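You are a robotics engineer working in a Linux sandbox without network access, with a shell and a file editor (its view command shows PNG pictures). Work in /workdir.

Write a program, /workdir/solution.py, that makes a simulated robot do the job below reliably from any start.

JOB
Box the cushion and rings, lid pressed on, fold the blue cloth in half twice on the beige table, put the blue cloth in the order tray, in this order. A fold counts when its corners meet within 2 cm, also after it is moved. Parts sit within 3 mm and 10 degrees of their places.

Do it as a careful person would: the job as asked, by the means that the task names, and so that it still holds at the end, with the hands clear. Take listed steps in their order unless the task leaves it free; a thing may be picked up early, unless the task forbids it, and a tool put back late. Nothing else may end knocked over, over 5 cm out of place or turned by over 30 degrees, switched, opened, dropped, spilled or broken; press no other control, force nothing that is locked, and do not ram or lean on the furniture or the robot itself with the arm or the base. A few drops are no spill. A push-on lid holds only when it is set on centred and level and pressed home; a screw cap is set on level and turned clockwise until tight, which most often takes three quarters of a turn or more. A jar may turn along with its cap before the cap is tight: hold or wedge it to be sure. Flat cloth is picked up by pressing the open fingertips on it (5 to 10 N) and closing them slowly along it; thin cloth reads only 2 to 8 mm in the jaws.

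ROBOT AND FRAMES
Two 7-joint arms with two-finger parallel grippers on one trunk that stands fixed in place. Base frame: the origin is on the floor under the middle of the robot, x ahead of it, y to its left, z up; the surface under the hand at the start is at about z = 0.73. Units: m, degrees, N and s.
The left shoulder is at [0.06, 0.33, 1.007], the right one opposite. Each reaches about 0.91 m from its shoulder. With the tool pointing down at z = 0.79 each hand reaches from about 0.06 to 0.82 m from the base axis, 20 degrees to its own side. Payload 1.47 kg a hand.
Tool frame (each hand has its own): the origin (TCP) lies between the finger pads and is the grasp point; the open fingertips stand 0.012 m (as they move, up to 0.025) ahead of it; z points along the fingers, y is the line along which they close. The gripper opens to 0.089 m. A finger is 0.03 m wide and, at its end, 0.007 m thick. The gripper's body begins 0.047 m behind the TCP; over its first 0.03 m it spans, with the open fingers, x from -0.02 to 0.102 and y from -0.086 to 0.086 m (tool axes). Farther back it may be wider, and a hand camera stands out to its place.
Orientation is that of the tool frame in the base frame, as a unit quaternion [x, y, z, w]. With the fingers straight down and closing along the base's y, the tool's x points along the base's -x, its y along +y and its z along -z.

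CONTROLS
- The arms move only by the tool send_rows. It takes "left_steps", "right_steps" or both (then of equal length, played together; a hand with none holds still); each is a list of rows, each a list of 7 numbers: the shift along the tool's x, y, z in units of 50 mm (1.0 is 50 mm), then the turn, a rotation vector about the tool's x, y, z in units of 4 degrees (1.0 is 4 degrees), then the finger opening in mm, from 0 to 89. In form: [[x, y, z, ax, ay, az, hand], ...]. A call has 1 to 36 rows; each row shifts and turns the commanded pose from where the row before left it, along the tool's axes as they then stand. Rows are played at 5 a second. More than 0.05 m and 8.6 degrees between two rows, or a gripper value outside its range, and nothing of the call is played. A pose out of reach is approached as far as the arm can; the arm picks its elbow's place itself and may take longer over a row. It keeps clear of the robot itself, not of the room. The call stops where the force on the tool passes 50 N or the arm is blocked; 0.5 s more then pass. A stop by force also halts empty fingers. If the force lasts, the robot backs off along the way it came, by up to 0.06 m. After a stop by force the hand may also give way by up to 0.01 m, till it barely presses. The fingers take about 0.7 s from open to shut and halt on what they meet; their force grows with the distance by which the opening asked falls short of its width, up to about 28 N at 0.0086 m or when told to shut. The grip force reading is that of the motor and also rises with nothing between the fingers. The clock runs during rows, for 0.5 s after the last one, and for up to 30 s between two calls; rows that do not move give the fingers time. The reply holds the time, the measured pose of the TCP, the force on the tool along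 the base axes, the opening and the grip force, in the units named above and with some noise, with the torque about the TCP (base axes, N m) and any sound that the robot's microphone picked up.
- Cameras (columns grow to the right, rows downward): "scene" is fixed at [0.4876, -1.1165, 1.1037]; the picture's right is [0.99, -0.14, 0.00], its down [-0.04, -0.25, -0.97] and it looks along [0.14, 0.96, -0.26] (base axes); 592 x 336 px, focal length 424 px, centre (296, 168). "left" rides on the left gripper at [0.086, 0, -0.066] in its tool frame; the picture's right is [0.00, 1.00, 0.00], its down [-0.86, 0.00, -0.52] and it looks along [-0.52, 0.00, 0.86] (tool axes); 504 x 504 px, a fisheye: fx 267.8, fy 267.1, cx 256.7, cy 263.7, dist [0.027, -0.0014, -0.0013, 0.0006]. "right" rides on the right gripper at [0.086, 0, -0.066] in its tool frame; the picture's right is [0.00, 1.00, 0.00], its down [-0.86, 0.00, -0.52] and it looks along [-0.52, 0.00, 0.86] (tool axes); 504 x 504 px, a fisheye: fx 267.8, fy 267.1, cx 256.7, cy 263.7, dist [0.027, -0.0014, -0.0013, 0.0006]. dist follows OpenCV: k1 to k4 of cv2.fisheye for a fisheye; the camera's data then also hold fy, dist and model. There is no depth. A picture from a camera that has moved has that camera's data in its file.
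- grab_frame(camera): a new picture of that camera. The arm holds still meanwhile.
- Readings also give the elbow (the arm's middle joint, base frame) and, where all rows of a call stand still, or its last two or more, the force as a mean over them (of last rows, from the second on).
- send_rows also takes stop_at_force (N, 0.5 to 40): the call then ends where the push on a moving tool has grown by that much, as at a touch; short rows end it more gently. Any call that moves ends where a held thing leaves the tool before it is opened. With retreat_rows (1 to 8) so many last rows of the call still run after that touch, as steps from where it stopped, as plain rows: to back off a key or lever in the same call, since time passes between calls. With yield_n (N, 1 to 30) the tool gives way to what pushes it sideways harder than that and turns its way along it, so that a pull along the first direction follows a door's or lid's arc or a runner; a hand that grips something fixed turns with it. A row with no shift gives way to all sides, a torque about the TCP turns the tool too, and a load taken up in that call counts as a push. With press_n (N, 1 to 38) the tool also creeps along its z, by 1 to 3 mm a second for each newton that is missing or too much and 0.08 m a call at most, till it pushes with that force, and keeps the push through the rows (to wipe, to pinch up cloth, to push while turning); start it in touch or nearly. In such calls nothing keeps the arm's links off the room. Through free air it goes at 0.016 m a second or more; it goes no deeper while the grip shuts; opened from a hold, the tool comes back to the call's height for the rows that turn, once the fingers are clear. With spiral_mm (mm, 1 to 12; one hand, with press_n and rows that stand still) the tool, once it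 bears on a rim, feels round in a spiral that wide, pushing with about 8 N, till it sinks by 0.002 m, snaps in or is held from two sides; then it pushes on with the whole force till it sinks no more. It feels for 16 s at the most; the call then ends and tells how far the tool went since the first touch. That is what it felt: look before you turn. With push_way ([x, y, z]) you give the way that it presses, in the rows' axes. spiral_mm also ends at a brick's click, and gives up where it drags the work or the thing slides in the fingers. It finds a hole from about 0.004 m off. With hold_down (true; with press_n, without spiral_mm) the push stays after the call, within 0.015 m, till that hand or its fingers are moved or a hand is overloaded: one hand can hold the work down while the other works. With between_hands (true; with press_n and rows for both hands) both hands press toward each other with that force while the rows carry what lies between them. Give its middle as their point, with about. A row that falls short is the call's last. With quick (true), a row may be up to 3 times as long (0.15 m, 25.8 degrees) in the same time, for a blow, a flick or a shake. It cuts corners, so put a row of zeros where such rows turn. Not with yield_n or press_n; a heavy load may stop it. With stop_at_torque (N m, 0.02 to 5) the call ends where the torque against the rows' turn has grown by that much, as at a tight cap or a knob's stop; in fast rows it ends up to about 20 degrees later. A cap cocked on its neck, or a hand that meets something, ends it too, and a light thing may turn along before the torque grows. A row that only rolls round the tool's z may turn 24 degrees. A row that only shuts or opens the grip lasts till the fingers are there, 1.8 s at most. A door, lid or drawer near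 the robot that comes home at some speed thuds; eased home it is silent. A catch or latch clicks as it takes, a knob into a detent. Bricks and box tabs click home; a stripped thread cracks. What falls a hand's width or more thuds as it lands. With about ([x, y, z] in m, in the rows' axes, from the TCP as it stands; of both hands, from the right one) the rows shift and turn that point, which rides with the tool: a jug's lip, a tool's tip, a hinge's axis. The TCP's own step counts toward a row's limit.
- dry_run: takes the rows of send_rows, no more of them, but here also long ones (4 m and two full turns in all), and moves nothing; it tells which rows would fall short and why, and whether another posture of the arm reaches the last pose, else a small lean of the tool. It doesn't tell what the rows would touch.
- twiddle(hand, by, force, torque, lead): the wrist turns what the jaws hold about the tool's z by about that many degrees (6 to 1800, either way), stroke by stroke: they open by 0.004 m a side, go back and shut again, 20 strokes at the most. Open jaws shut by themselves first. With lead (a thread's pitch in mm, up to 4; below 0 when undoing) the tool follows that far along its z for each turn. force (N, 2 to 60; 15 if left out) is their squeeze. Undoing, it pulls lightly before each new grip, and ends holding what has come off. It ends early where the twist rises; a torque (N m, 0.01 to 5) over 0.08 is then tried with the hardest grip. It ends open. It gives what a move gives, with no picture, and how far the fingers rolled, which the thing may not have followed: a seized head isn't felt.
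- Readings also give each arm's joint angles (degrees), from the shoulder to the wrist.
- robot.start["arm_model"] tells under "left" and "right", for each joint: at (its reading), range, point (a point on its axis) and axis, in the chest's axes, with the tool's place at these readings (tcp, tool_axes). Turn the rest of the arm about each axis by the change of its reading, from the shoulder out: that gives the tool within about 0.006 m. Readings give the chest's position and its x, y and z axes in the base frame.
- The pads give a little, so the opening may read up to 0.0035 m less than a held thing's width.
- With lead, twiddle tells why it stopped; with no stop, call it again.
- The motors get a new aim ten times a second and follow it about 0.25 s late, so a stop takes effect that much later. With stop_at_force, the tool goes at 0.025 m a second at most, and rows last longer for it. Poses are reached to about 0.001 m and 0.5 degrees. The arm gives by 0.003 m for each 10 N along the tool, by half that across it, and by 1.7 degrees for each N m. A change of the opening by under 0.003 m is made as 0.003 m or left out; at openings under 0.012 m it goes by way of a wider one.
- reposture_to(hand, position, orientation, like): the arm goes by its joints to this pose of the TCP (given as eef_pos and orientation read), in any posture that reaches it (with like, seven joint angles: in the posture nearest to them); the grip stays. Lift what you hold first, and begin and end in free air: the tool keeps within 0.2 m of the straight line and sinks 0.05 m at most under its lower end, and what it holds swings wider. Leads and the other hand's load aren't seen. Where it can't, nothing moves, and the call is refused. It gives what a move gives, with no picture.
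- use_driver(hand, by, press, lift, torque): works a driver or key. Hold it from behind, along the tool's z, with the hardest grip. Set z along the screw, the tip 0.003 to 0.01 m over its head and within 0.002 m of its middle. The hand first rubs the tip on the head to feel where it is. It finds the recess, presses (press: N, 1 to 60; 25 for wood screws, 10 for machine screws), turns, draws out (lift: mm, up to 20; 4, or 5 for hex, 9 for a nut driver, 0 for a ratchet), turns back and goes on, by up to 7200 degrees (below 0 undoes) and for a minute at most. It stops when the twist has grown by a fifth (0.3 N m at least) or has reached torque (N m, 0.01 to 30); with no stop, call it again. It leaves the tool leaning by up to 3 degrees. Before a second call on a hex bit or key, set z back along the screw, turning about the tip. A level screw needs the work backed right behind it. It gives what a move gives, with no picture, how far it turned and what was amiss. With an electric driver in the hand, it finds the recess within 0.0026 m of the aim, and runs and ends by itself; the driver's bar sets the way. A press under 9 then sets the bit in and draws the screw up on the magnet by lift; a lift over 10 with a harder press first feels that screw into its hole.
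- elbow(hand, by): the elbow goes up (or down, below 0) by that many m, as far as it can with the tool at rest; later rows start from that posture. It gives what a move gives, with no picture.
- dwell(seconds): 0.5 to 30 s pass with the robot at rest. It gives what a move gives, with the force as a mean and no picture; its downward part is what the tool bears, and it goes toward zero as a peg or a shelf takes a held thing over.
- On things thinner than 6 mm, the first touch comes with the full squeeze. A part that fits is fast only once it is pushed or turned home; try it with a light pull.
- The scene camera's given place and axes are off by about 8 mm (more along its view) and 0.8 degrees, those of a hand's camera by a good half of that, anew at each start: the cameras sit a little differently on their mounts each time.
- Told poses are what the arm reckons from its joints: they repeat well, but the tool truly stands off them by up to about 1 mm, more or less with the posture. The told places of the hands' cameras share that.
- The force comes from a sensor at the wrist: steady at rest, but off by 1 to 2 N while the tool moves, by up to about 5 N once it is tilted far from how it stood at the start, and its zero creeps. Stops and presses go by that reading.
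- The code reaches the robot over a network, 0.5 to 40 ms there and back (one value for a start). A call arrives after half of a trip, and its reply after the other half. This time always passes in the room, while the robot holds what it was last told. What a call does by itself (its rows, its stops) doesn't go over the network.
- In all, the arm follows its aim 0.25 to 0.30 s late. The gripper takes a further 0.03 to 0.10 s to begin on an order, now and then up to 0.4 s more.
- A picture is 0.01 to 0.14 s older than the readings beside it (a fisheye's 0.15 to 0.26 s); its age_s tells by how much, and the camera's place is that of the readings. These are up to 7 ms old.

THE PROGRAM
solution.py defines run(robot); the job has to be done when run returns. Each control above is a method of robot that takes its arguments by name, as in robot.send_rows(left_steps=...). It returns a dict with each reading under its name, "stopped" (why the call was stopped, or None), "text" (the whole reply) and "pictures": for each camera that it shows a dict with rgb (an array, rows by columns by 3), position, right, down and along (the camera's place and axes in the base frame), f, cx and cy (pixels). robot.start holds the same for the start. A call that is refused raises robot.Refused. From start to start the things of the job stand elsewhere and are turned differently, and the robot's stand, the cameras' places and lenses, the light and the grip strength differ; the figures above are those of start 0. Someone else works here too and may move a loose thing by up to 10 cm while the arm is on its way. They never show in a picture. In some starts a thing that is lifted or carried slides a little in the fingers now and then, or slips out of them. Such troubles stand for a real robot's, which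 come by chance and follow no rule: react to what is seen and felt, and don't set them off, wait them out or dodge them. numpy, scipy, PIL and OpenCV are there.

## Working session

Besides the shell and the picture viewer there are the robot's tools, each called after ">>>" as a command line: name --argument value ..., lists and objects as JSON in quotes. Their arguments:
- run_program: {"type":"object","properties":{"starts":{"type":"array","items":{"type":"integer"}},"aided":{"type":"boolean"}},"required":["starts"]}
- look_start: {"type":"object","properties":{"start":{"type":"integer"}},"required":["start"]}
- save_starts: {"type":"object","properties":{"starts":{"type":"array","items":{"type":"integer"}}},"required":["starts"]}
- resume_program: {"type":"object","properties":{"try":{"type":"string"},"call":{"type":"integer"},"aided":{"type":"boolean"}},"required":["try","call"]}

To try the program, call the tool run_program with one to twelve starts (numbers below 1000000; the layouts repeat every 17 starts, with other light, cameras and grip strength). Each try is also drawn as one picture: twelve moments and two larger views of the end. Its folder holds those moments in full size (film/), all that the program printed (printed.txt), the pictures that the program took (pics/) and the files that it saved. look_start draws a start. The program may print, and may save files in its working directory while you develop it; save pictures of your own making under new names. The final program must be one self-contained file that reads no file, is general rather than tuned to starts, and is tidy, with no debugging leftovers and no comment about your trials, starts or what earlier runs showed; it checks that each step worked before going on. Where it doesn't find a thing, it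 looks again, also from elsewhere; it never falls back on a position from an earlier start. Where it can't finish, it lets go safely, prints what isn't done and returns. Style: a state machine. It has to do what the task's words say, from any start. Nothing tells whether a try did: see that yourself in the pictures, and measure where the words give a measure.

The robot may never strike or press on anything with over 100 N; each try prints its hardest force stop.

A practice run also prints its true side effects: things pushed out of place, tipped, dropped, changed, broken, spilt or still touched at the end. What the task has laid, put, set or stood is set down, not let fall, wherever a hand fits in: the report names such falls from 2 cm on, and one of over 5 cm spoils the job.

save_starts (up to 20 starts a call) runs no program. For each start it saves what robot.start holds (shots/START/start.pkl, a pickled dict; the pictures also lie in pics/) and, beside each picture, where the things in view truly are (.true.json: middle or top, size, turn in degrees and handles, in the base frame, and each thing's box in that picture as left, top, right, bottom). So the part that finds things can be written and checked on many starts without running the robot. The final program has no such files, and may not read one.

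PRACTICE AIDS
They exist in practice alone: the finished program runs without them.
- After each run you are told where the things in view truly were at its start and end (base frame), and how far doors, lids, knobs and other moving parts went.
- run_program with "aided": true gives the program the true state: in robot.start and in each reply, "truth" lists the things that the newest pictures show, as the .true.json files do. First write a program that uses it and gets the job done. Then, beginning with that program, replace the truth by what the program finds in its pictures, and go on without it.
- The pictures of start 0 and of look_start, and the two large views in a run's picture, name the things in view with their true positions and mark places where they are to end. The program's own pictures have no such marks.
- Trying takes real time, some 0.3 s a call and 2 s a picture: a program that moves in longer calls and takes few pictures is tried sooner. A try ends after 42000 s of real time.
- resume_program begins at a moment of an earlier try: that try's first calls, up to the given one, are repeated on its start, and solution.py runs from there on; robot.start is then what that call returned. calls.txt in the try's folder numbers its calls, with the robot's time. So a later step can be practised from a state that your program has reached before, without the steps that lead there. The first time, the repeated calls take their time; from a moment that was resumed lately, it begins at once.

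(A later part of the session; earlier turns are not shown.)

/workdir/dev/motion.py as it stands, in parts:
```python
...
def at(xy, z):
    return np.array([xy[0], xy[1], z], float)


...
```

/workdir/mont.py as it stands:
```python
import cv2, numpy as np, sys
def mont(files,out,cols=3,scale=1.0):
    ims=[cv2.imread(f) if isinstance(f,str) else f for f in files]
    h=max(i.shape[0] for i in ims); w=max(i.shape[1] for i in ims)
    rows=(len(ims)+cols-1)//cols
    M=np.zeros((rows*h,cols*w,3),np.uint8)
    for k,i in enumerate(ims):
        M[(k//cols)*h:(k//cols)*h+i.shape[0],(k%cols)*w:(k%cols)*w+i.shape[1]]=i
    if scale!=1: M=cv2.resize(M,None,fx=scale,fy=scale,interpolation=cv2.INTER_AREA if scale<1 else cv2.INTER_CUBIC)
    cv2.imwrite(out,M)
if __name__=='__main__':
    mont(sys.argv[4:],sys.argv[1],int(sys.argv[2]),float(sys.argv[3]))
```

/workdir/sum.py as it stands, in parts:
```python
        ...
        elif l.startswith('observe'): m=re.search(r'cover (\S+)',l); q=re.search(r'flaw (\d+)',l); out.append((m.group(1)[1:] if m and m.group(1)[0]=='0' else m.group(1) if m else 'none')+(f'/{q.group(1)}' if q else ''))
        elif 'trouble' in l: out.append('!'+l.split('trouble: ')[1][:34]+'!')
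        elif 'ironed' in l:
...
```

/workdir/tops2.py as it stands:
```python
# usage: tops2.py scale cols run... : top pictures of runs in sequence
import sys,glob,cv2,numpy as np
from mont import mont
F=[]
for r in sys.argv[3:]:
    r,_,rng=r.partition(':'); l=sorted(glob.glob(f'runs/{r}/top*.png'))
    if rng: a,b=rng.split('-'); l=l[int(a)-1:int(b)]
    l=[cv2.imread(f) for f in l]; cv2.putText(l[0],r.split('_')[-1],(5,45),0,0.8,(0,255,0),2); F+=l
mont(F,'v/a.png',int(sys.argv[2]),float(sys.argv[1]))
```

>>> run_program --starts '[70,71,72,73,74,75,76,77,78,79,80,81]' --aided true

```text
start 70: the program ran to its end; ended at 1910 s after 1022 calls; force stops 0; side effects: none; picture: runs/099_start70/film.png
truly, at the start (base frame, m): ring box middle [0.422, -0.081, 0.747], turned 107.0 degrees; ring cushion middle [0.402, -0.2, 0.751], turned -42.0 degrees; copper ring middle [0.492, -0.165, 0.75], turned -36.0 degrees; copper ring middle [0.514, -0.086, 0.75], turned -63.0 degrees; copper ring middle [0.607, 0.03, 0.741], turned 71.0 degrees; ring box lid middle [0.624, -0.123, 0.751], turned 79.0 degrees; blue cloth middle [0.522, 0.2, 0.747], its own corners [[0.576, 0.117, 0.733], [0.513, 0.197, 0.731], [0.444, 0.309, 0.731], [0.566, 0.224, 0.731]], 24% lying open; beige table top [0.696, 0.202, 0.73], turned 90.0 degrees; order tray top [0.48, 0.528, 0.734], turned -116.0 degrees; grey work board middle [0.498, -0.155, 0.737], turned -86.0 degrees; order tray middle [0.48, 0.528, 0.744], turned -116.0 degrees
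truly, at the end (base frame, m): ring box middle [0.705, -0.209, 0.738], turned 3.0 degrees; ring box lid middle [0.705, -0.209, 0.762], turned 3.0 degrees; blue cloth middle [0.457, 0.163, 0.734], its own corners [[0.403, 0.324, 0.748], [0.399, 0.319, 0.731], [0.365, 0.014, 0.735], [0.371, 0.035, 0.735]], 49% lying open; beige table top [0.696, 0.202, 0.73], turned 90.0 degrees; order tray top [0.48, 0.528, 0.734], turned -116.0 degrees; grey work board middle [0.499, -0.167, 0.737], turned -83.0 degrees; order tray middle [0.48, 0.528, 0.744], turned -116.0 degrees

start 71: the program ran to its end; ended at 1585 s after 883 calls; force stops 0; side effects: none; picture: runs/099_start71/film.png
truly, at the start (base frame, m): ring box middle [0.292, -0.216, 0.747], turned 126.0 degrees; ring cushion middle [0.439, -0.122, 0.751], turned -162.0 degrees; copper ring middle [0.392, -0.191, 0.75], turned 118.0 degrees; copper ring middle [0.266, -0.353, 0.741], turned -18.0 degrees; copper ring middle [0.324, -0.357, 0.741], turned 132.0 degrees; ring box lid middle [0.292, -0.05, 0.754], turned -125.0 degrees; blue cloth middle [0.431, 0.129, 0.746], its own corners [[0.494, 0.043, 0.731], [0.43, 0.132, 0.731], [0.338, 0.237, 0.731], [0.498, 0.132, 0.731]], 28% lying open; beige table top [0.596, 0.152, 0.73], turned 90.0 degrees; order tray top [0.382, 0.446, 0.734], turned -100.0 degrees; grey work board middle [0.377, -0.156, 0.737], turned -75.0 degrees; order tray middle [0.382, 0.446, 0.744], turned -100.0 degrees
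truly, at the end (base frame, m): ring box middle [0.594, -0.287, 0.738], turned -180.0 degrees; ring box lid middle [0.594, -0.287, 0.762], turned -180.0 degrees; blue cloth middle [0.519, 0.122, 0.733], its own corners [[0.391, -0.037, 0.745], [0.375, 0.256, 0.752], [0.613, 0.274, 0.731], [0.652, -0.032, 0.731]], 85% lying open; beige table top [0.596, 0.152, 0.73], turned 90.0 degrees; order tray top [0.382, 0.446, 0.734], turned -100.0 degrees; order tray middle [0.382, 0.446, 0.744], turned -100.0 degrees; grey work board middle [0.373, -0.169, 0.737], turned -73.0 degrees

start 72: the program ran to its end; ended at 747 s after 474 calls; force stops 0; side effects: none; picture: runs/099_start72/film.png
truly, at the start (base frame, m): ring box middle [0.303, -0.178, 0.744], turned -107.0 degrees; ring cushion middle [0.372, -0.375, 0.742], turned -14.0 degrees; copper ring middle [0.448, -0.226, 0.75], turned 115.0 degrees; copper ring middle [0.416, -0.264, 0.75], turned -111.0 degrees; copper ring middle [0.483, -0.142, 0.75], turned 137.0 degrees; ring box lid middle [0.623, -0.088, 0.745], turned -115.0 degrees; blue cloth middle [0.454, 0.107, 0.745], its own corners [[0.505, 0.022, 0.731], [0.441, 0.1, 0.731], [0.36, 0.228, 0.731], [0.521, 0.087, 0.731]], 26% lying open; beige table top [0.646, 0.152, 0.73], turned 90.0 degrees; order tray top [0.432, 0.491, 0.734], turned -107.0 degrees; grey work board middle [0.416, -0.198, 0.737], turned -90.0 degrees; order tray middle [0.432, 0.491, 0.744], turned -107.0 degrees
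truly, at the end (base frame, m): ring box middle [0.624, -0.259, 0.738], turned 180.0 degrees; ring box lid middle [0.624, -0.259, 0.762], turned 180.0 degrees; blue cloth middle [0.422, 0.476, 0.74], its own corners [[0.381, 0.573, 0.735], [0.37, 0.57, 0.751], [0.379, 0.575, 0.738], [0.382, 0.573, 0.737]], 26% lying open; beige table top [0.646, 0.152, 0.73], turned 90.0 degrees; order tray top [0.432, 0.491, 0.734], turned -107.0 degrees; grey work board middle [0.415, -0.199, 0.737], turned -89.0 degrees; order tray middle [0.432, 0.491, 0.744], turned -107.0 degrees

start 73: the program ran to its end; ended at 2142 s after 1158 calls; force stops 0; side effects: none; picture: runs/099_start73/film.png
truly, at the start (base frame, m): ring box middle [0.472, -0.085, 0.747], turned -116.0 degrees; ring cushion middle [0.619, -0.093, 0.749], turned -25.0 degrees; copper ring middle [0.498, -0.162, 0.75], turned 151.0 degrees; copper ring middle [0.407, -0.055, 0.75], turned 154.0 degrees; copper ring middle [0.343, -0.206, 0.741], turned -109.0 degrees; ring box lid middle [0.588, -0.327, 0.751], turned -54.0 degrees; blue cloth middle [0.486, 0.169, 0.746], its own corners [[0.537, 0.081, 0.731], [0.478, 0.174, 0.731], [0.423, 0.294, 0.731], [0.552, 0.193, 0.731]], 25% lying open; beige table top [0.696, 0.152, 0.73], turned 90.0 degrees; order tray top [0.535, 0.469, 0.734], turned -86.0 degrees; grey work board middle [0.492, -0.183, 0.737], turned -97.0 degrees; order tray middle [0.535, 0.469, 0.744], turned -86.0 degrees
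truly, at the end (base frame, m): ring box middle [0.693, -0.244, 0.738], turned 179.0 degrees; ring box lid middle [0.693, -0.244, 0.762], turned -1.0 degrees; blue cloth middle [0.394, 0.093, 0.738], its own corners [[0.411, 0.248, 0.733], [0.371, 0.25, 0.739], [0.402, 0.032, 0.731], [0.423, 0.027, 0.744]], 33% lying open; beige table top [0.696, 0.152, 0.73], turned 90.0 degrees; order tray top [0.535, 0.469, 0.734], turned -86.0 degrees; grey work board middle [0.5, -0.2, 0.737], turned -96.0 degrees; order tray middle [0.535, 0.469, 0.744], turned -86.0 degrees

start 74: the program ran to its end; ended at 1956 s after 1127 calls; force stops 0; side effects: none; picture: runs/099_start74/film.png
truly, at the start (base frame, m): ring box middle [0.279, -0.35, 0.746], turned -136.0 degrees; ring cushion middle [0.51, -0.154, 0.747], turned 5.0 degrees; copper ring middle [0.422, -0.285, 0.75], turned 96.0 degrees; copper ring middle [0.625, -0.269, 0.741], turned 15.0 degrees; copper ring middle [0.642, -0.191, 0.741], turned 126.0 degrees; ring box lid middle [0.486, -0.357, 0.752], turned 169.0 degrees; blue cloth middle [0.421, 0.054, 0.745], its own corners [[0.494, -0.011, 0.731], [0.436, 0.084, 0.731], [0.286, 0.116, 0.739], [0.498, 0.039, 0.731]], 27% lying open; beige table top [0.646, 0.102, 0.73], turned 90.0 degrees; order tray top [0.442, 0.418, 0.734], turned -122.0 degrees; grey work board middle [0.379, -0.242, 0.737], turned -85.0 degrees
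truly, at the end (base frame, m): ring box middle [0.64, -0.34, 0.738], turned 180.0 degrees; ring box lid middle [0.64, -0.34, 0.762], turned 180.0 degrees; blue cloth middle [0.38, -0.005, 0.739], its own corners [[0.395, -0.187, 0.741], [0.461, -0.007, 0.731], [0.347, 0.217, 0.746], [0.402, -0.027, 0.733]], 36% lying open; beige table top [0.646, 0.102, 0.73], turned 90.0 degrees; order tray top [0.435, 0.444, 0.734], turned -122.0 degrees; grey work board middle [0.379, -0.244, 0.737], turned -85.0 degrees; order tray middle [0.435, 0.444, 0.744], turned -122.0 degrees

start 75: the program ran to its end; ended at 1928 s after 1050 calls; force stops 0; side effects: none; picture: runs/099_start75/film.png
truly, at the start (base frame, m): ring box middle [0.479, -0.032, 0.738], turned 5.0 degrees; ring cushion middle [0.529, -0.285, 0.747], turned -161.0 degrees; copper ring middle [0.385, -0.2, 0.75], turned -110.0 degrees; copper ring middle [0.526, -0.119, 0.741], turned -130.0 degrees; copper ring middle [0.311, -0.215, 0.75], turned 80.0 degrees; ring box lid middle [0.51, -0.215, 0.751], turned 177.0 degrees; blue cloth middle [0.483, 0.214, 0.746], its own corners [[0.531, 0.117, 0.731], [0.491, 0.215, 0.731], [0.406, 0.354, 0.731], [0.553, 0.213, 0.731]], 26% lying open; beige table top [0.646, 0.152, 0.73], turned 90.0 degrees; order tray top [0.441, 0.492, 0.734], turned -105.0 degrees; order tray middle [0.441, 0.492, 0.744], turned -105.0 degrees; grey work board middle [0.38, -0.213, 0.737], turned -84.0 degrees
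truly, at the end (base frame, m): ring box middle [0.691, -0.239, 0.738], turned 0.0 degrees; ring box lid middle [0.691, -0.239, 0.762], turned -180.0 degrees; blue cloth middle [0.503, 0.132, 0.733], its own corners [[0.344, 0.281, 0.736], [0.64, 0.274, 0.744], [0.661, -0.022, 0.739], [0.353, -0.01, 0.741]], 94% lying open; beige table top [0.646, 0.152, 0.73], turned 90.0 degrees; order tray top [0.441, 0.492, 0.734], turned -105.0 degrees; grey work board middle [0.383, -0.219, 0.737], turned -85.0 degrees; order tray middle [0.441, 0.492, 0.744], turned -105.0 degrees

start 76: the program ran to its end; ended at 2021 s after 1186 calls; force stops 0; side effects: none; picture: runs/099_start76/film.png
truly, at the start (base frame, m): ring box middle [0.622, -0.084, 0.744], turned 16.0 degrees; ring cushion middle [0.443, -0.346, 0.742], turned 151.0 degrees; copper ring middle [0.515, -0.189, 0.75], turned 81.0 degrees; copper ring middle [0.401, -0.079, 0.75], turned -85.0 degrees; copper ring middle [0.511, -0.086, 0.75], turned 179.0 degrees; ring box lid middle [0.64, -0.166, 0.751], turned 18.0 degrees; blue cloth middle [0.474, 0.145, 0.747], its own corners [[0.54, 0.068, 0.732], [0.479, 0.16, 0.731], [0.395, 0.243, 0.731], [0.532, 0.136, 0.731]], 26% lying open; beige table top [0.696, 0.152, 0.73], turned 90.0 degrees; order tray top [0.529, 0.445, 0.734], turned -113.0 degrees; order tray middle [0.529, 0.445, 0.744], turned -113.0 degrees; grey work board middle [0.503, -0.155, 0.737], turned -86.0 degrees
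truly, at the end (base frame, m): ring box middle [0.716, -0.257, 0.738], turned 3.0 degrees; ring box lid middle [0.716, -0.257, 0.762], turned 3.0 degrees; blue cloth middle [0.478, 0.149, 0.738], its own corners [[0.309, 0.127, 0.735], [0.589, 0.147, 0.731], [0.532, 0.114, 0.731], [0.423, 0.164, 0.751]], 40% lying open; beige table top [0.696, 0.152, 0.73], turned 90.0 degrees; order tray top [0.529, 0.445, 0.734], turned -113.0 degrees; order tray middle [0.529, 0.445, 0.744], turned -113.0 degrees; grey work board middle [0.498, -0.183, 0.737], turned -78.0 degrees

start 77: the program ran to its end; ended at 1839 s after 965 calls; force stops 1, the hardest at 50 N; side effects: none; picture: runs/099_start77/film.png
truly, at the start (base frame, m): ring box middle [0.37, -0.125, 0.743], turned -34.0 degrees; ring cushion middle [0.507, -0.208, 0.749], turned 31.0 degrees; copper ring middle [0.39, -0.277, 0.75], turned -79.0 degrees; copper ring middle [0.272, -0.443, 0.741], turned 156.0 degrees; copper ring middle [0.25, -0.158, 0.741], turned 149.0 degrees; ring box lid middle [0.414, -0.421, 0.752], turned 138.0 degrees; blue cloth middle [0.407, 0.118, 0.747], its own corners [[0.449, 0.022, 0.731], [0.418, 0.127, 0.731], [0.361, 0.23, 0.731], [0.488, 0.106, 0.731]], 26% lying open; beige table top [0.596, 0.052, 0.73], turned 90.0 degrees; order tray top [0.37, 0.396, 0.734], turned -93.0 degrees; order tray middle [0.37, 0.396, 0.744], turned -93.0 degrees; grey work board middle [0.383, -0.283, 0.737], turned -96.0 degrees
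truly, at the end (base frame, m): ring box middle [0.588, -0.361, 0.738], turned -1.0 degrees; ring box lid middle [0.588, -0.361, 0.762], turned 179.0 degrees; blue cloth middle [0.387, 0.007, 0.736], its own corners [[0.377, -0.181, 0.765], [0.393, -0.031, 0.731], [0.344, 0.225, 0.741], [0.536, 0.011, 0.752]], 60% lying open; beige table top [0.596, 0.052, 0.73], turned 90.0 degrees; order tray top [0.37, 0.396, 0.734], turned -93.0 degrees; grey work board middle [0.385, -0.294, 0.737], turned -97.0 degrees; order tray middle [0.37, 0.396, 0.744], turned -93.0 degrees

start 78: the program ran to its end; ended at 1899 s after 1084 calls; force stops 0; side effects: none; picture: runs/099_start78/film.png
truly, at the start (base frame, m): ring box middle [0.318, -0.051, 0.744], turned 85.0 degrees; ring cushion middle [0.414, -0.12, 0.751], turned 57.0 degrees; copper ring middle [0.338, -0.242, 0.75], turned -15.0 degrees; copper ring middle [0.256, -0.358, 0.741], turned 74.0 degrees; copper ring middle [0.516, -0.136, 0.741], turned 127.0 degrees; ring box lid middle [0.455, -0.275, 0.754], turned 4.0 degrees; blue cloth middle [0.398, 0.106, 0.747], its own corners [[0.469, 0.035, 0.731], [0.389, 0.109, 0.731], [0.284, 0.161, 0.731], [0.457, 0.086, 0.732]], 24% lying open; beige table top [0.596, 0.152, 0.73], turned 90.0 degrees; order tray top [0.383, 0.49, 0.734], turned -94.0 degrees; grey work board middle [0.361, -0.2, 0.737], turned -93.0 degrees; order tray middle [0.383, 0.49, 0.744], turned -94.0 degrees
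truly, at the end (base frame, m): ring box middle [0.611, -0.229, 0.738], turned 1.0 degrees; ring box lid middle [0.611, -0.229, 0.762], turned 1.0 degrees; blue cloth middle [0.38, 0.487, 0.739], its own corners [[0.312, 0.562, 0.745], [0.316, 0.562, 0.735], [0.311, 0.568, 0.735], [0.31, 0.566, 0.736]], 25% lying open; beige table top [0.596, 0.152, 0.73], turned 90.0 degrees; order tray top [0.383, 0.49, 0.734], turned -94.0 degrees; grey work board middle [0.361, -0.203, 0.737], turned -92.0 degrees; order tray middle [0.383, 0.49, 0.744], turned -94.0 degrees

start 79: the program ran to its end; ended at 1989 s after 1085 calls; force stops 0; side effects: none; picture: runs/099_start79/film.png
truly, at the start (base frame, m): ring box middle [0.493, 0.011, 0.738], turned 90.0 degrees; ring cushion middle [0.314, -0.353, 0.748], turned -90.0 degrees; copper ring middle [0.429, -0.248, 0.75], turned -112.0 degrees; copper ring middle [0.591, -0.12, 0.741], turned 145.0 degrees; copper ring middle [0.471, -0.173, 0.75], turned 156.0 degrees; ring box lid middle [0.306, -0.172, 0.752], turned 80.0 degrees; blue cloth middle [0.404, 0.126, 0.746], its own corners [[0.448, 0.034, 0.731], [0.415, 0.13, 0.731], [0.313, 0.252, 0.731], [0.457, 0.09, 0.731]], 27% lying open; beige table top [0.646, 0.102, 0.73], turned 90.0 degrees; order tray top [0.433, 0.381, 0.734], turned -98.0 degrees; grey work board middle [0.419, -0.211, 0.737], turned -87.0 degrees; order tray middle [0.433, 0.381, 0.744], turned -98.0 degrees
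truly, at the end (base frame, m): ring box middle [0.627, -0.288, 0.738], turned 3.0 degrees; ring box lid middle [0.627, -0.288, 0.762], turned 3.0 degrees; blue cloth middle [0.421, 0.063, 0.733], its own corners [[0.335, 0.211, 0.744], [0.335, 0.213, 0.731], [0.357, -0.094, 0.741], [0.363, -0.095, 0.738]], 50% lying open; beige table top [0.646, 0.102, 0.73], turned 90.0 degrees; order tray top [0.433, 0.381, 0.734], turned -98.0 degrees; order tray middle [0.433, 0.381, 0.744], turned -98.0 degrees; grey work board middle [0.42, -0.221, 0.737], turned -86.0 degrees

start 80: the program ran to its end; ended at 1834 s after 972 calls; force stops 0; side effects: none; picture: runs/099_start80/film.png
truly, at the start (base frame, m): ring box middle [0.282, -0.201, 0.744], turned 179.0 degrees; ring cushion middle [0.475, -0.249, 0.75], turned -68.0 degrees; copper ring middle [0.342, -0.323, 0.75], turned -178.0 degrees; copper ring middle [0.523, -0.325, 0.741], turned 141.0 degrees; copper ring middle [0.348, -0.51, 0.741], turned -36.0 degrees; ring box lid middle [0.534, -0.466, 0.745], turned 21.0 degrees; blue cloth middle [0.409, 0.02, 0.748], its own corners [[0.445, -0.073, 0.731], [0.412, 0.028, 0.731], [0.361, 0.14, 0.731], [0.505, 0.013, 0.731]], 27% lying open; beige table top [0.596, 0.002, 0.73], turned 90.0 degrees; order tray top [0.418, 0.262, 0.734], turned -116.0 degrees; grey work board middle [0.362, -0.336, 0.737], turned -93.0 degrees; order tray middle [0.418, 0.262, 0.744], turned -116.0 degrees
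truly, at the end (base frame, m): ring box middle [0.638, -0.313, 0.738], turned -179.0 degrees; ring box lid middle [0.638, -0.313, 0.762], turned 1.0 degrees; blue cloth middle [0.394, -0.021, 0.736], its own corners [[0.324, -0.098, 0.731], [0.328, -0.099, 0.753], [0.317, -0.092, 0.748], [0.327, -0.096, 0.733]], 25% lying open; beige table top [0.596, 0.002, 0.73], turned 90.0 degrees; order tray top [0.418, 0.262, 0.734], turned -116.0 degrees; grey work board middle [0.362, -0.336, 0.737], turned -94.0 degrees; order tray middle [0.418, 0.262, 0.744], turned -116.0 degrees

start 81: the program ran to its end; ended at 1748 s after 1023 calls; force stops 0; side effects: none; picture: runs/099_start81/film.png
truly, at the start (base frame, m): ring box middle [0.554, -0.224, 0.738], turned 30.0 degrees; ring cushion middle [0.348, 0.099, 0.742], turned -22.0 degrees; copper ring middle [0.335, -0.171, 0.75], turned -167.0 degrees; copper ring middle [0.355, -0.265, 0.75], turned 149.0 degrees; copper ring middle [0.434, -0.266, 0.75], turned -52.0 degrees; ring box lid middle [0.266, -0.253, 0.753], turned -94.0 degrees; blue cloth middle [0.4, 0.226, 0.745], its own corners [[0.44, 0.129, 0.731], [0.41, 0.233, 0.731], [0.346, 0.345, 0.731], [0.478, 0.196, 0.731]], 29% lying open; beige table top [0.596, 0.202, 0.73], turned 90.0 degrees; order tray top [0.414, 0.532, 0.734], turned -112.0 degrees; grey work board middle [0.356, -0.163, 0.737], turned -89.0 degrees
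truly, at the end (base frame, m): ring box middle [0.559, -0.099, 0.738], turned -2.0 degrees; ring box lid middle [0.559, -0.099, 0.762], turned 178.0 degrees; blue cloth middle [0.402, 0.529, 0.739], its own corners [[0.364, 0.622, 0.749], [0.365, 0.627, 0.735], [0.36, 0.628, 0.739], [0.373, 0.624, 0.74]], 26% lying open; beige table top [0.596, 0.202, 0.73], turned 90.0 degrees; order tray top [0.414, 0.532, 0.734], turned -112.0 degrees; grey work board middle [0.356, -0.163, 0.737], turned -89.0 degrees; order tray middle [0.414, 0.532, 0.744], turned -112.0 degrees
```

```bash
cd /workdir; python3 dev/mkctx.py; sed -i "s/\[:34\]+'!'/[:18]+'!'/" sum.py; python3 sum.py 099 1500 | sed 's/ D o/ Do/g'
```

```text
61
70 .29 Do .45 o .59/16 .94 T 1.09/5 | F1 [-8,3,7 3,4,12] .56/6 R .56/4 .56/5 | F2 w2.9 [-3,-2,4 -30,9,7 -18,19,5 XY 31 3D 32] .30/8 .31/9 !TRUTH square! D !the cloth is not b! .13/17 Do .30/28 .50/21 Do .29/29 .41/27 Do .34 .39 Do .43/28 o .54/17 .82 Do .46/20 o .55/27 o .56 .57/27 Do .31 o .35/19 .68 Do .35/24 o .50 o .51 .51 Do .42 o .39 !stopped in row 3 (! o .40 .44 Do .35/22 o .44 .54/21 Do .49 o .42 o .74/18 .97/17 T 1.03/12 s 1.04/12 T 1.04/10 | F1 [6,21,0 4,5,17] !time cap! not done: the step 'size up' a 
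71 .32 Do .45 o .43 1.00/8 T 1.07/22 s 1.04/23 T 1.02/16 s 1.01/6 T .99/24 s 1.07/23 T 1.01/19 s .96/20 T 1.06/23 s 1.03/22 T 1.01/21 s .97/18 U !the cloth is not b! .98/21 T .99/23 s 1.06/23 T 1.02/22 s .96/23 T 1.00/24 s 1.06/23 T 1.01/17 s .97/11 T .99/18 s 1.04/17 T 1.00/12 s .97/8 T .99/12 s .96/14 T 1.01/8 s .96/10 not done: the step 'turn over' 
72 stopped in row 8 (right hand): the hel .30 Do .46 o .68/24 .93 U 1.05/14 s 1.08/7 | F1 [2,1,4 7,-2,15] .55/7 R .55/8 .55/6 | F2 w9.2 [0,0,3 -5,0,4 4,-7,17 XY 11 3D 19] .29/3 .29/3 | DL w9.6 [0,1,2 -1,-2,3 6,-10,16 XY 12 3D 20] {0,1,2 -1,-2,3 6,-10,16 XY 12 3D 20} done 
73 .28 Do .49 o .58/26 o .42/28 .44 D !the cloth is not b! .43 Do .36 o .38 o .39 .40 Do .47/25 o .35 !the cloth is not b! o .36 !the cloth is not b! o .36 1.04/27 T 1.08/9 | F1 [-34,14,0 -8,-10,0] .56/12 R .57/10 !TRUTH strip! .57/11 D !stopped in row 27 ! .19 Do .44 o .57/26 o .57/30 .60/23 Do .50 o .36 o .35 .36 D !the cloth is not b! .37 Do .53 o .66/24 .97/11 T 1.07/20 s 1.06/20 T .99/9 s .98/7 T 1.07/20 s 1.07/19 T .99/9 s .96/6 T 1.00/10 s 1.09/16 T 1.00/9 s .98/6 T 1.01/8 s 1.07/10 | F1 [12,4,-5 23,13,7] .56/13 R .57/13 !TRUTH strip! .57/15 Do .34 o .33 o !time cap! not done: the step 'open' and  
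74 .31 Do .40 o .57/22 !the cloth is not b! o .58/21 .90 U 1.06/6 | F1 [1,10,4 11,7,1] .55/8 R .55/8 .55/7 | F2 w4.1 [-8,12,1 -13,7,6 -6,1,15 XY 15 3D 18] .29/5 .29/5 | DL w4.1 [-7,16,0 -10,3,0 -8,-1,14 XY 17 3D 22] !a layer stayed beh! .29/10 | DL w4.3 [-4,13,0 1,1,1 -7,-3,21 XY 17 3D 27] !a layer stayed beh! .29/11 | DL w4.1 [7,11,2 6,5,2 -20,-7,11 XY 33 3D 34] !a layer stayed beh! .30/13 | DL w9.7 [-14,14,0 11,4,2 -18,-12,4 XY 33 3D 33] !a layer stayed beh! .30/12 | DL w6.9 [-15,15,0 7,6,2 -20,-13,2 XY 33 3D 33] !a layer stayed beh! .31/15 | DL w8.4 [-154,-80,-3 -130,-105,-3 -156,-138,-3 XY 208 3D 208] {-154,-80,-3 -130,-105,-3 -156,-138,-3 XY 208 3D 208} !the cloth does not! .34/23 Do .53 o .68/20 o .67/20 .68/18 Do .45 o .41 o .66/27 .69/25 Do .37/30 o .64/24 o .65/22 .70 Do .42 o .67/29 o .65/26 .68/24 Do .43 o .69 o .55/16 .55/8 Do .45 o .44 o .69/27 .70/29 Do .44 o .52 o .54 .56 Do .40/29 o !time cap! not done: the step 'open' and  
75 .28 Do .45 o .61/25 .90 U 1.05/16 s 1.07/15 T 1.05/17 s 1.03/17 T 1.07/5 | F1 [4,0,15 19,1,10] .55/6 R .54/7 .54/6 | F2 w7.9 [-7,2,5 -10,-2,8 -1,-3,15 XY 10 3D 15] .28/3 .28/3 | DL w6.1 [-130,-85,-4 -142,-94,-4 -126,-104,4 XY 170 3D 170] {-130,-85,-4 -142,-94,-4 -126,-104,4 XY 170 3D 170} !the cloth does not! .27 Do .38 o .44/29 o .52 .54 Do .31 o .54 o .45/17 .47/17 Do .38 .47/29 Do .37 o .38 o .63/22 .65/26 D !the cloth is not b! .66/26 Do .37 .82 Do .55 o .51 .95/16 U .94/13 U .95/15 U .94/16 U .96/15 Do .40 o .42 o .63/25 !the cloth is not b! o .64/29 1.02/14 T !time cap! not done: the step 'size up' a 
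76 .29 Do .39 o .44 o .39 .42 Do .32 o .61/23 o .59/18 .62/20 Do .35 o .75/13 !the cloth is not b! o .76/16 !the cloth is not b! o .76/16 .89/14 U .89/16 U 1.04/16 T .99/12 s .97/9 T .98/12 s .93/27 T .95/9 s .97/10 T 1.07/10 | F1 [-12,9,11 15,-2,7] .55/8 R .55/5 .55/6 | F2 w3.1 [7,16,0 -14,-18,-2 -5,-12,18 XY 40 3D 40] .30/13 .30/13 !TRUTH square! Do .49 o .54/14 .83/14 U 1.01/11 s 1.03/12 T 1.08/6 | F1 [0,10,12 11,-1,-7] .56/7 R .54/9 .53/10 | F2 w8.5 [-4,-17,3 -9,-10,5 -13,-9,-1 XY 17 3D 18] .29/10 .29/10 | DL w4.1 [-1,-21,1 -14,-10,9 -12,-12,0 XY 21 3D 21] !a layer stayed beh! .29/4 | DL w5.1 [9,-18,0 -11,-10,5 -14,-15,0 XY 23 3D 23] {9,-18,0 -11,-10,5 -14,-15,0 XY 23 3D 23} !TRUTH tray! .28/6 D !stopped in row 3 (! .28/6 Do .39/21 o .77/22 o .54/22 .48 Do !time cap! not done: the step 'open' and  
77 .30 Do .43 o .60/24 !the cloth is not b! o .62/21 .63/9 U !the cloth is not b! .63/13 U !the cloth is not b! .65/14 U !the cloth is not b! .66/14 U !the cloth is not b! .67/19 U !the cloth is not b! .68/20 U !the cloth is not b! .69 U !the cloth is not b! .30/20 Do .46 o .43/23 .77/26 U 1.05/16 s 1.07/12 | F1 [13,4,20 24,-15,15] .55/5 R .55/6 !TRUTH strip! .55/6 D !the cloth is not b! .55/7 Do .37 .54 Do .39/19 .59/13 Do .36/23 .57/13 D !stopped in row 3 (! .57/17 Do .28 o .67 o .41/29 .45/22 Do .40 o .83 o .51/20 .49/26 Do .35 o .54/23 o .50/29 .51 Do .34 o .76 o .51 .54 Do .37 o !time cap! not done: the step 'open' and  
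78 .28 Do .36 o .57/18 .75/24 U 1.03/6 s .67 U 1.04/8 T 1.07/8 | F1 [4,13,-3 -4,5,19] .55/10 R .55/11 .54/10 | F2 w8.6 [-5,-8,4 3,-1,20 0,0,16 XY 11 3D 20] .29/12 .29/14 | DL w3.5 [-11,-4,5 -6,-10,21 -11,-1,16 XY 12 3D 24] !a layer stayed beh! .29/13 | DL w4.7 [-11,-3,0 -9,-13,17 -17,-6,6 XY 18 3D 24] !a layer stayed beh! .30/17 Do .40 .45/20 Do .49 !the cloth is not b! o .34 Do .32 o .32/17 o .33/17 .34/17 Do .30 o .63 o .45 .47 Do .30 o .59/21 o .45/19 .46/17 Do .41 o .48/13 o .74/10 .77/21 U 1.02/8 T 1.06/9 | F1 [2,8,10 -1,6,1] .55/8 R .55/6 .54/6 | F2 w2.7 [-6,1,0 -5,-1,2 -1,3,14 XY 6 3D 15] .28/3 .28/4 | DL w6.6 [-6,-5,0 -4,-6,1 0,-4,10 XY 8 3D 12] {-6,-5,0 -4,-6,1 0,-4,10 XY 8 3D 12} done 
79 .31 Do .44 o .50/17 .51 Do .37 o .74/19 1.02/12 T 1.07/11 | F1 [-14,9,-2 0,4,0] .55/10 R .55/5 .55/5 | F2 w7.1 [5,0,-1 3,22,11 -2,8,9 XY 22 3D 25] .28/6 .28/6 !TRUTH square! Do .37 o .44 o .37 .39 Do .37/27 o .44 .40 Do .29/14 o .31/20 .35/18 Do .55 o .68/17 .92/20 U 1.01/10 s 1.04/8 | F1 [-2,10,2 -14,20,8] .54/8 R .54/9 !TRUTH strip! .54/9 Do .42 o .68/17 !the cloth is not b! o .38/23 D !the cloth is not b! .40/19 D !the cloth is not b! .40/18 Do .46 o .56 o .63/20 .64 U .97/18 T 1.07/17 s 1.03/15 T 1.07/12 | F1 !a corner of the cl! 1.06/12 s 1.07/6 | F1 [6,-1,-3 0,-2,13] !time cap! not done: the step 'size up' a 
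80 not all things were found, or no free  .34 Do .41 o .48 o .78/15 .80/9 U !stopped in row 4 (! .19/30 D !a hand cannot reac! .19/30 Do .35/29 o .26/29 .28/26 D !stopped in row 13 ! .28/22 Do .37/24 .41 D !the cloth is not b! .42 Do .32 o .50 o .52 .54 D !a hand cannot reac! .54 Do .35 o .42/26 o .46/15 .49/12 Do .41 .44/14 Do .43 o .38 !stopped in row 3 (! o .39 .41 D !a hand cannot reac! .41 Do .41 o .41 o .74/25 .76/24 D !a hand cannot reac! .76/24 Do .43 o .65/24 o .56/10 .88 D !stopped in row 25 ! .17/20 Do .39 o .55/15 .97/30 T 1.05/8 | F1 [4,-4,5 5,-4,2] .55/9 R .53/6 .53/6 | F2 w2.8 [3,2,2 -7,6,17 4,-1,22 XY 13 3D 22] !time cap! not done: the step 'size up' a 
81 .33 Do .42 o .68/15 .81/14 U 1.03/15 s 1.05/8 | F1 [9,-4,13 -3,-7,5] .55/7 R .54/6 .54/6 | F2 w6.8 [6,-3,2 -9,10,6 -3,5,5 XY 20 3D 20] .28/11 .29/10 | DL w3.1 [-7,-6,3 -27,2,4 -22,1,8 XY 27 3D 27] {-7,-6,3 -27,2,4 -22,1,8 XY 27 3D 27} !TRUTH tray! .31/8 D !stopped in row 3 (! .32/10 Do .26/13 .29/7 Do .37/30 .54/4 Do .34 o .36 !the cloth is not b! o .37 .53 Do .58/29 .82/26 U .81/21 U .83/19 U 1.04/10 T 1.06/11 | F1 [292,3,-9 304,-5,-11] !a layer stayed beh! 1.04/9 s 1.05/8 T 1.06/6 s 1.07/8 | F1 [20,5,4 0,0,7] .54/11 R .52/8 .52/8 | F2 w4.8 [-1,-3,3 -4,13,2 3,3,16 XY 16 3D 19] .29/6 .29/6 | DL w4.8 [1,-5,4 0,9,5 5,1,14 XY 14 3D 15] {1,-5,4 0,9,5 5,1,14 XY 14 3D 15} done 
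```

```bash
cd /workdir; ls runs/099_start74/top* | wc -l; python3 tops2.py 0.43 7 099_start74:19-46
```

```text
47
```

View /workdir/v/a.png

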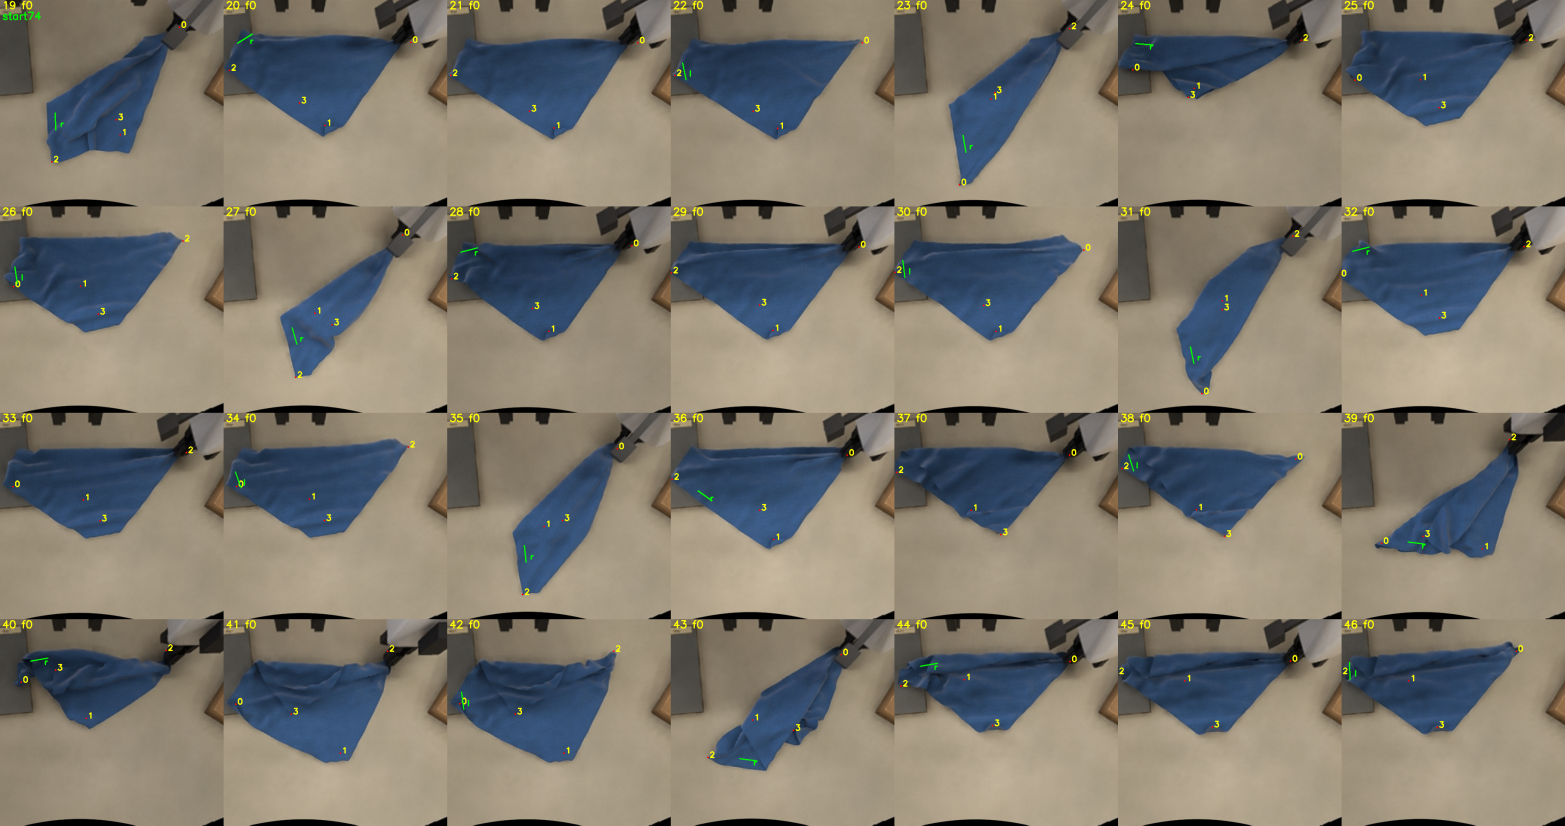

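```bash
cd /workdir && python3 tops2.py 0.375 8 099_start70:10-41 099_start77:19-34
```

```text
(no output)
```

View /workdir/v/a.png

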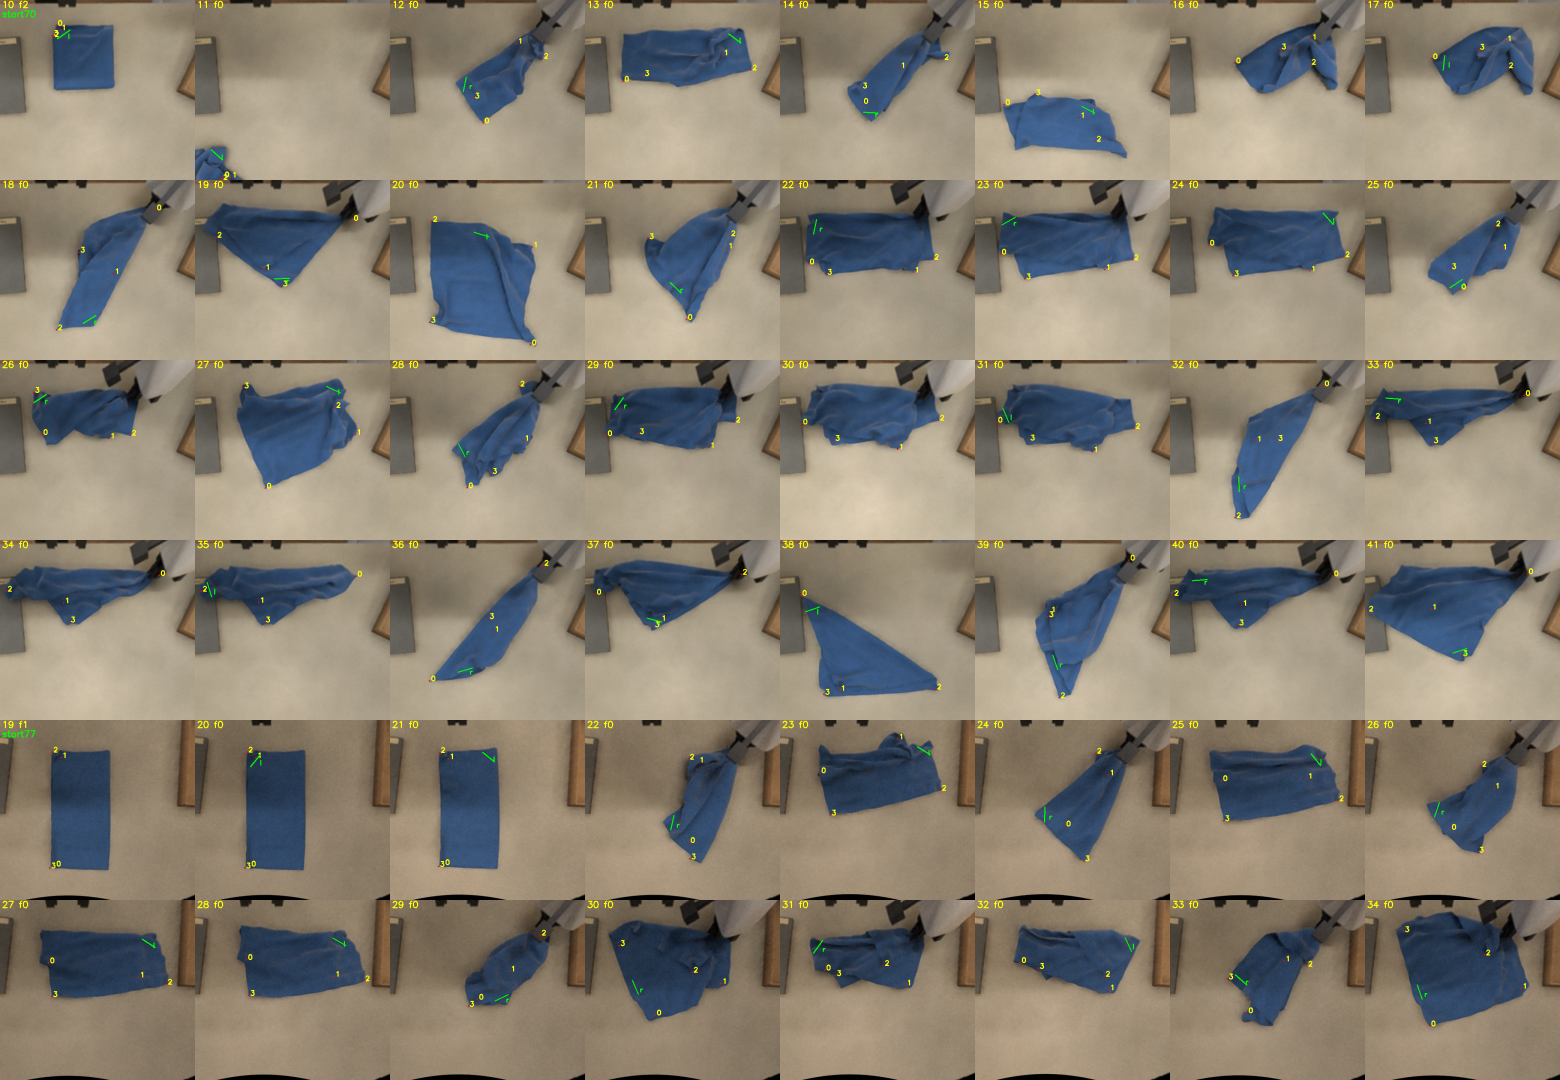

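```bash
cd /workdir && python3 tops2.py 0.43 7 099_start71:4-17 099_start73:33-39 099_start76:17-23
```

```text
(no output)
```

View /workdir/v/a.png

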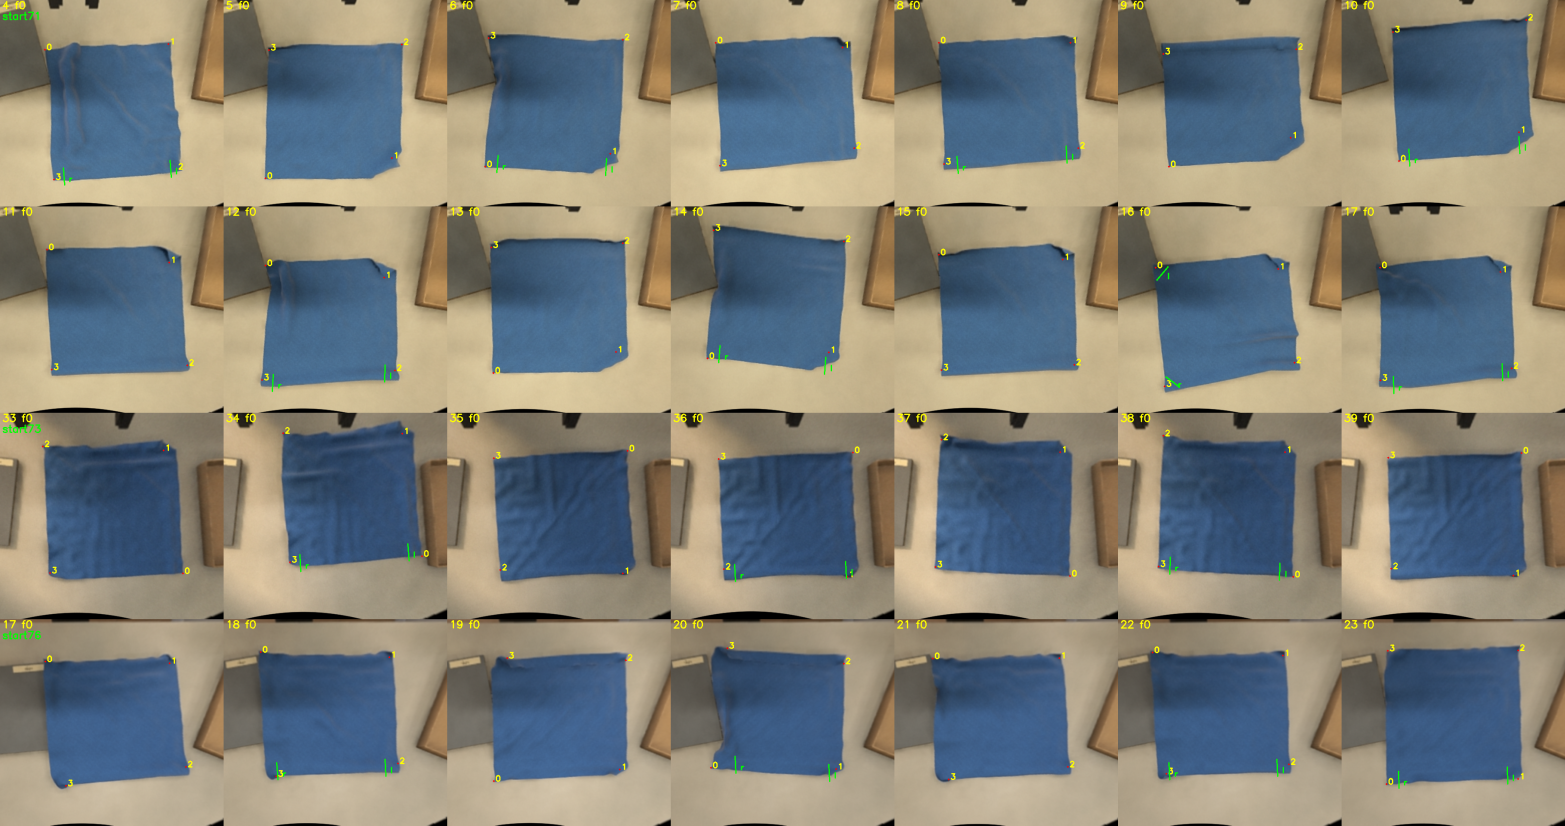

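```bash
cd /workdir && cat > at.py <<'EOF'
# usage: at.py run state [nth] -> call number after which that state begins
import sys,re
L=open(f'runs/{sys.argv[1]}/log.txt').read().split('\n'); n=int(sys.argv[3]) if len(sys.argv)>3 else 1
i=[k for k,l in enumerate(L) if l==sys.argv[2]][n-1]
t=[float(m.group(1)) for l in L[:i] if (m:=re.match(r' *(\d+\.\d) ',l))][-1]
c=[l.split() for l in open(f'runs/{sys.argv[1]}/calls.txt') if l[0].isdigit()]
print(sys.argv[1],sys.argv[2],t,[x[0] for x in c if float(x[1])<=t+0.05][-1])
EOF
for s in 74 75 76 78 81; do python3 at.py 099_start$s deliver; done; for s in 74 75 76 78 81; do sed -n '/^deliver/,/size up/p' runs/099_start$s/log.txt | grep "delive \|pinch\|sight" | head -4 | cut -c1-100; done; grep -h -A7 "^first fold" runs/09[79]*/log.txt | grep "sight" | awk '{print $3,$4}' | head -90 | tr '\n' ';'
```

```text
099_start74 deliver 621.2 373
099_start75 deliver 758.7 456
099_start76 deliver 1658.2 966
099_start78 deliver 711.6 429
099_start81 deliver 617.8 382
 650.9 sight left 12,10 -2,12 -1,6 8,7
 650.9   delive before   -8,11,0 -12,6,6 -5,1,16 XY 14 3D 20
 660.5   delive pinched  18,4,5 18,-1,8 11,-12,32 XY 19 3D 36
 660.5 pinch l 4.1mm 28N
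 786.1 sight left 4,9 -1,6 -1,1 6,7
 786.1   delive before   -6,1,5 -9,-2,9 0,-3,15 XY 9 3D 15
 795.5   delive pinched  -3,8,10 -8,5,30 -5,-4,34 XY 12 3D 35
 795.5 pinch l 6.1mm 21N
1685.1 sight left -5,10 -3,27 8,12 -1,13
1685.1   delive before   -3,-18,2 -8,-11,4 -13,-11,-1 XY 19 3D 19
1695.5   delive pinched  -16,-17,-9 -6,-2,28 0,-8,1 XY 23 3D 41
1695.5 pinch l 4.1mm 28N
 742.1 sight left -1,16 2,7 0,15 4,15
 742.1   delive before   -4,-8,3 3,-4,20 0,-1,17 XY 9 3D 21
 753.2   delive pinched  21,-8,17 26,-6,44 16,-2,41 XY 27 3D 52
 753.2 pinch l 3.5mm 28N
 646.4 sight left 8,8 12,11 2,11 -6,7
 646.4   delive before   5,-1,2 -11,9,6 -2,6,4 XY 18 3D 19
 655.9   delive pinched  1,1,1 -1,7,15 -4,7,27 XY 8 3D 28
 655.9 pinch l 3.1mm 28N
right 6,6;right 3,-1;left 3,3;right 2,-4;right 3,3;right 2,-1;left 7,7;right -4,1;right -1,-1;right 2,1;left -1,0;right -1,3;right 1,-1;right -2,3;left -1,-1;right -3,5;right 2,2;right 0,1;left 2,-2;right -4,1;right 1,-3;right 1,0;left 3,-1;right -3,6;right 0,0;right 0,1;left 1,0;right -5,-3;right -1,3;right 0,0;left 1,2;right -5,-7;right -2,0;right 1,3;left -11,6;right -7,0;right 3,4;right 3,0;left -4,2;right -8,-1;right 14,7;right 1,-1;left 9,7;right -2,1;right 2,3;right 1,2;left -6,0;right -6,2;right 2,0;right 3,-16;left -4,3;right -2,2;right 3,2;right 0,1;left -5,-3;right 0,-1;right -4,7;right 2,2;left 6,1;right -4,-1;right 2,-1;right 2,-2;left 0,6;right -7,-1;right 2,2;right -1,-1;left 4,1;right -1,-1;right 1,-2;right 0,0;left -1,-1;right -6,0;right 2,3;right 0,0;left -3,6;right 0,-1;right 6,8;right 0,2;left 4,4;right -7,-1;right 22,20;right 0,2;left 4,1;right 1,2;right 2,-2;right -6,-1;left 5,7;right 1,-1;right -2,-1;right 0,-8;
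```

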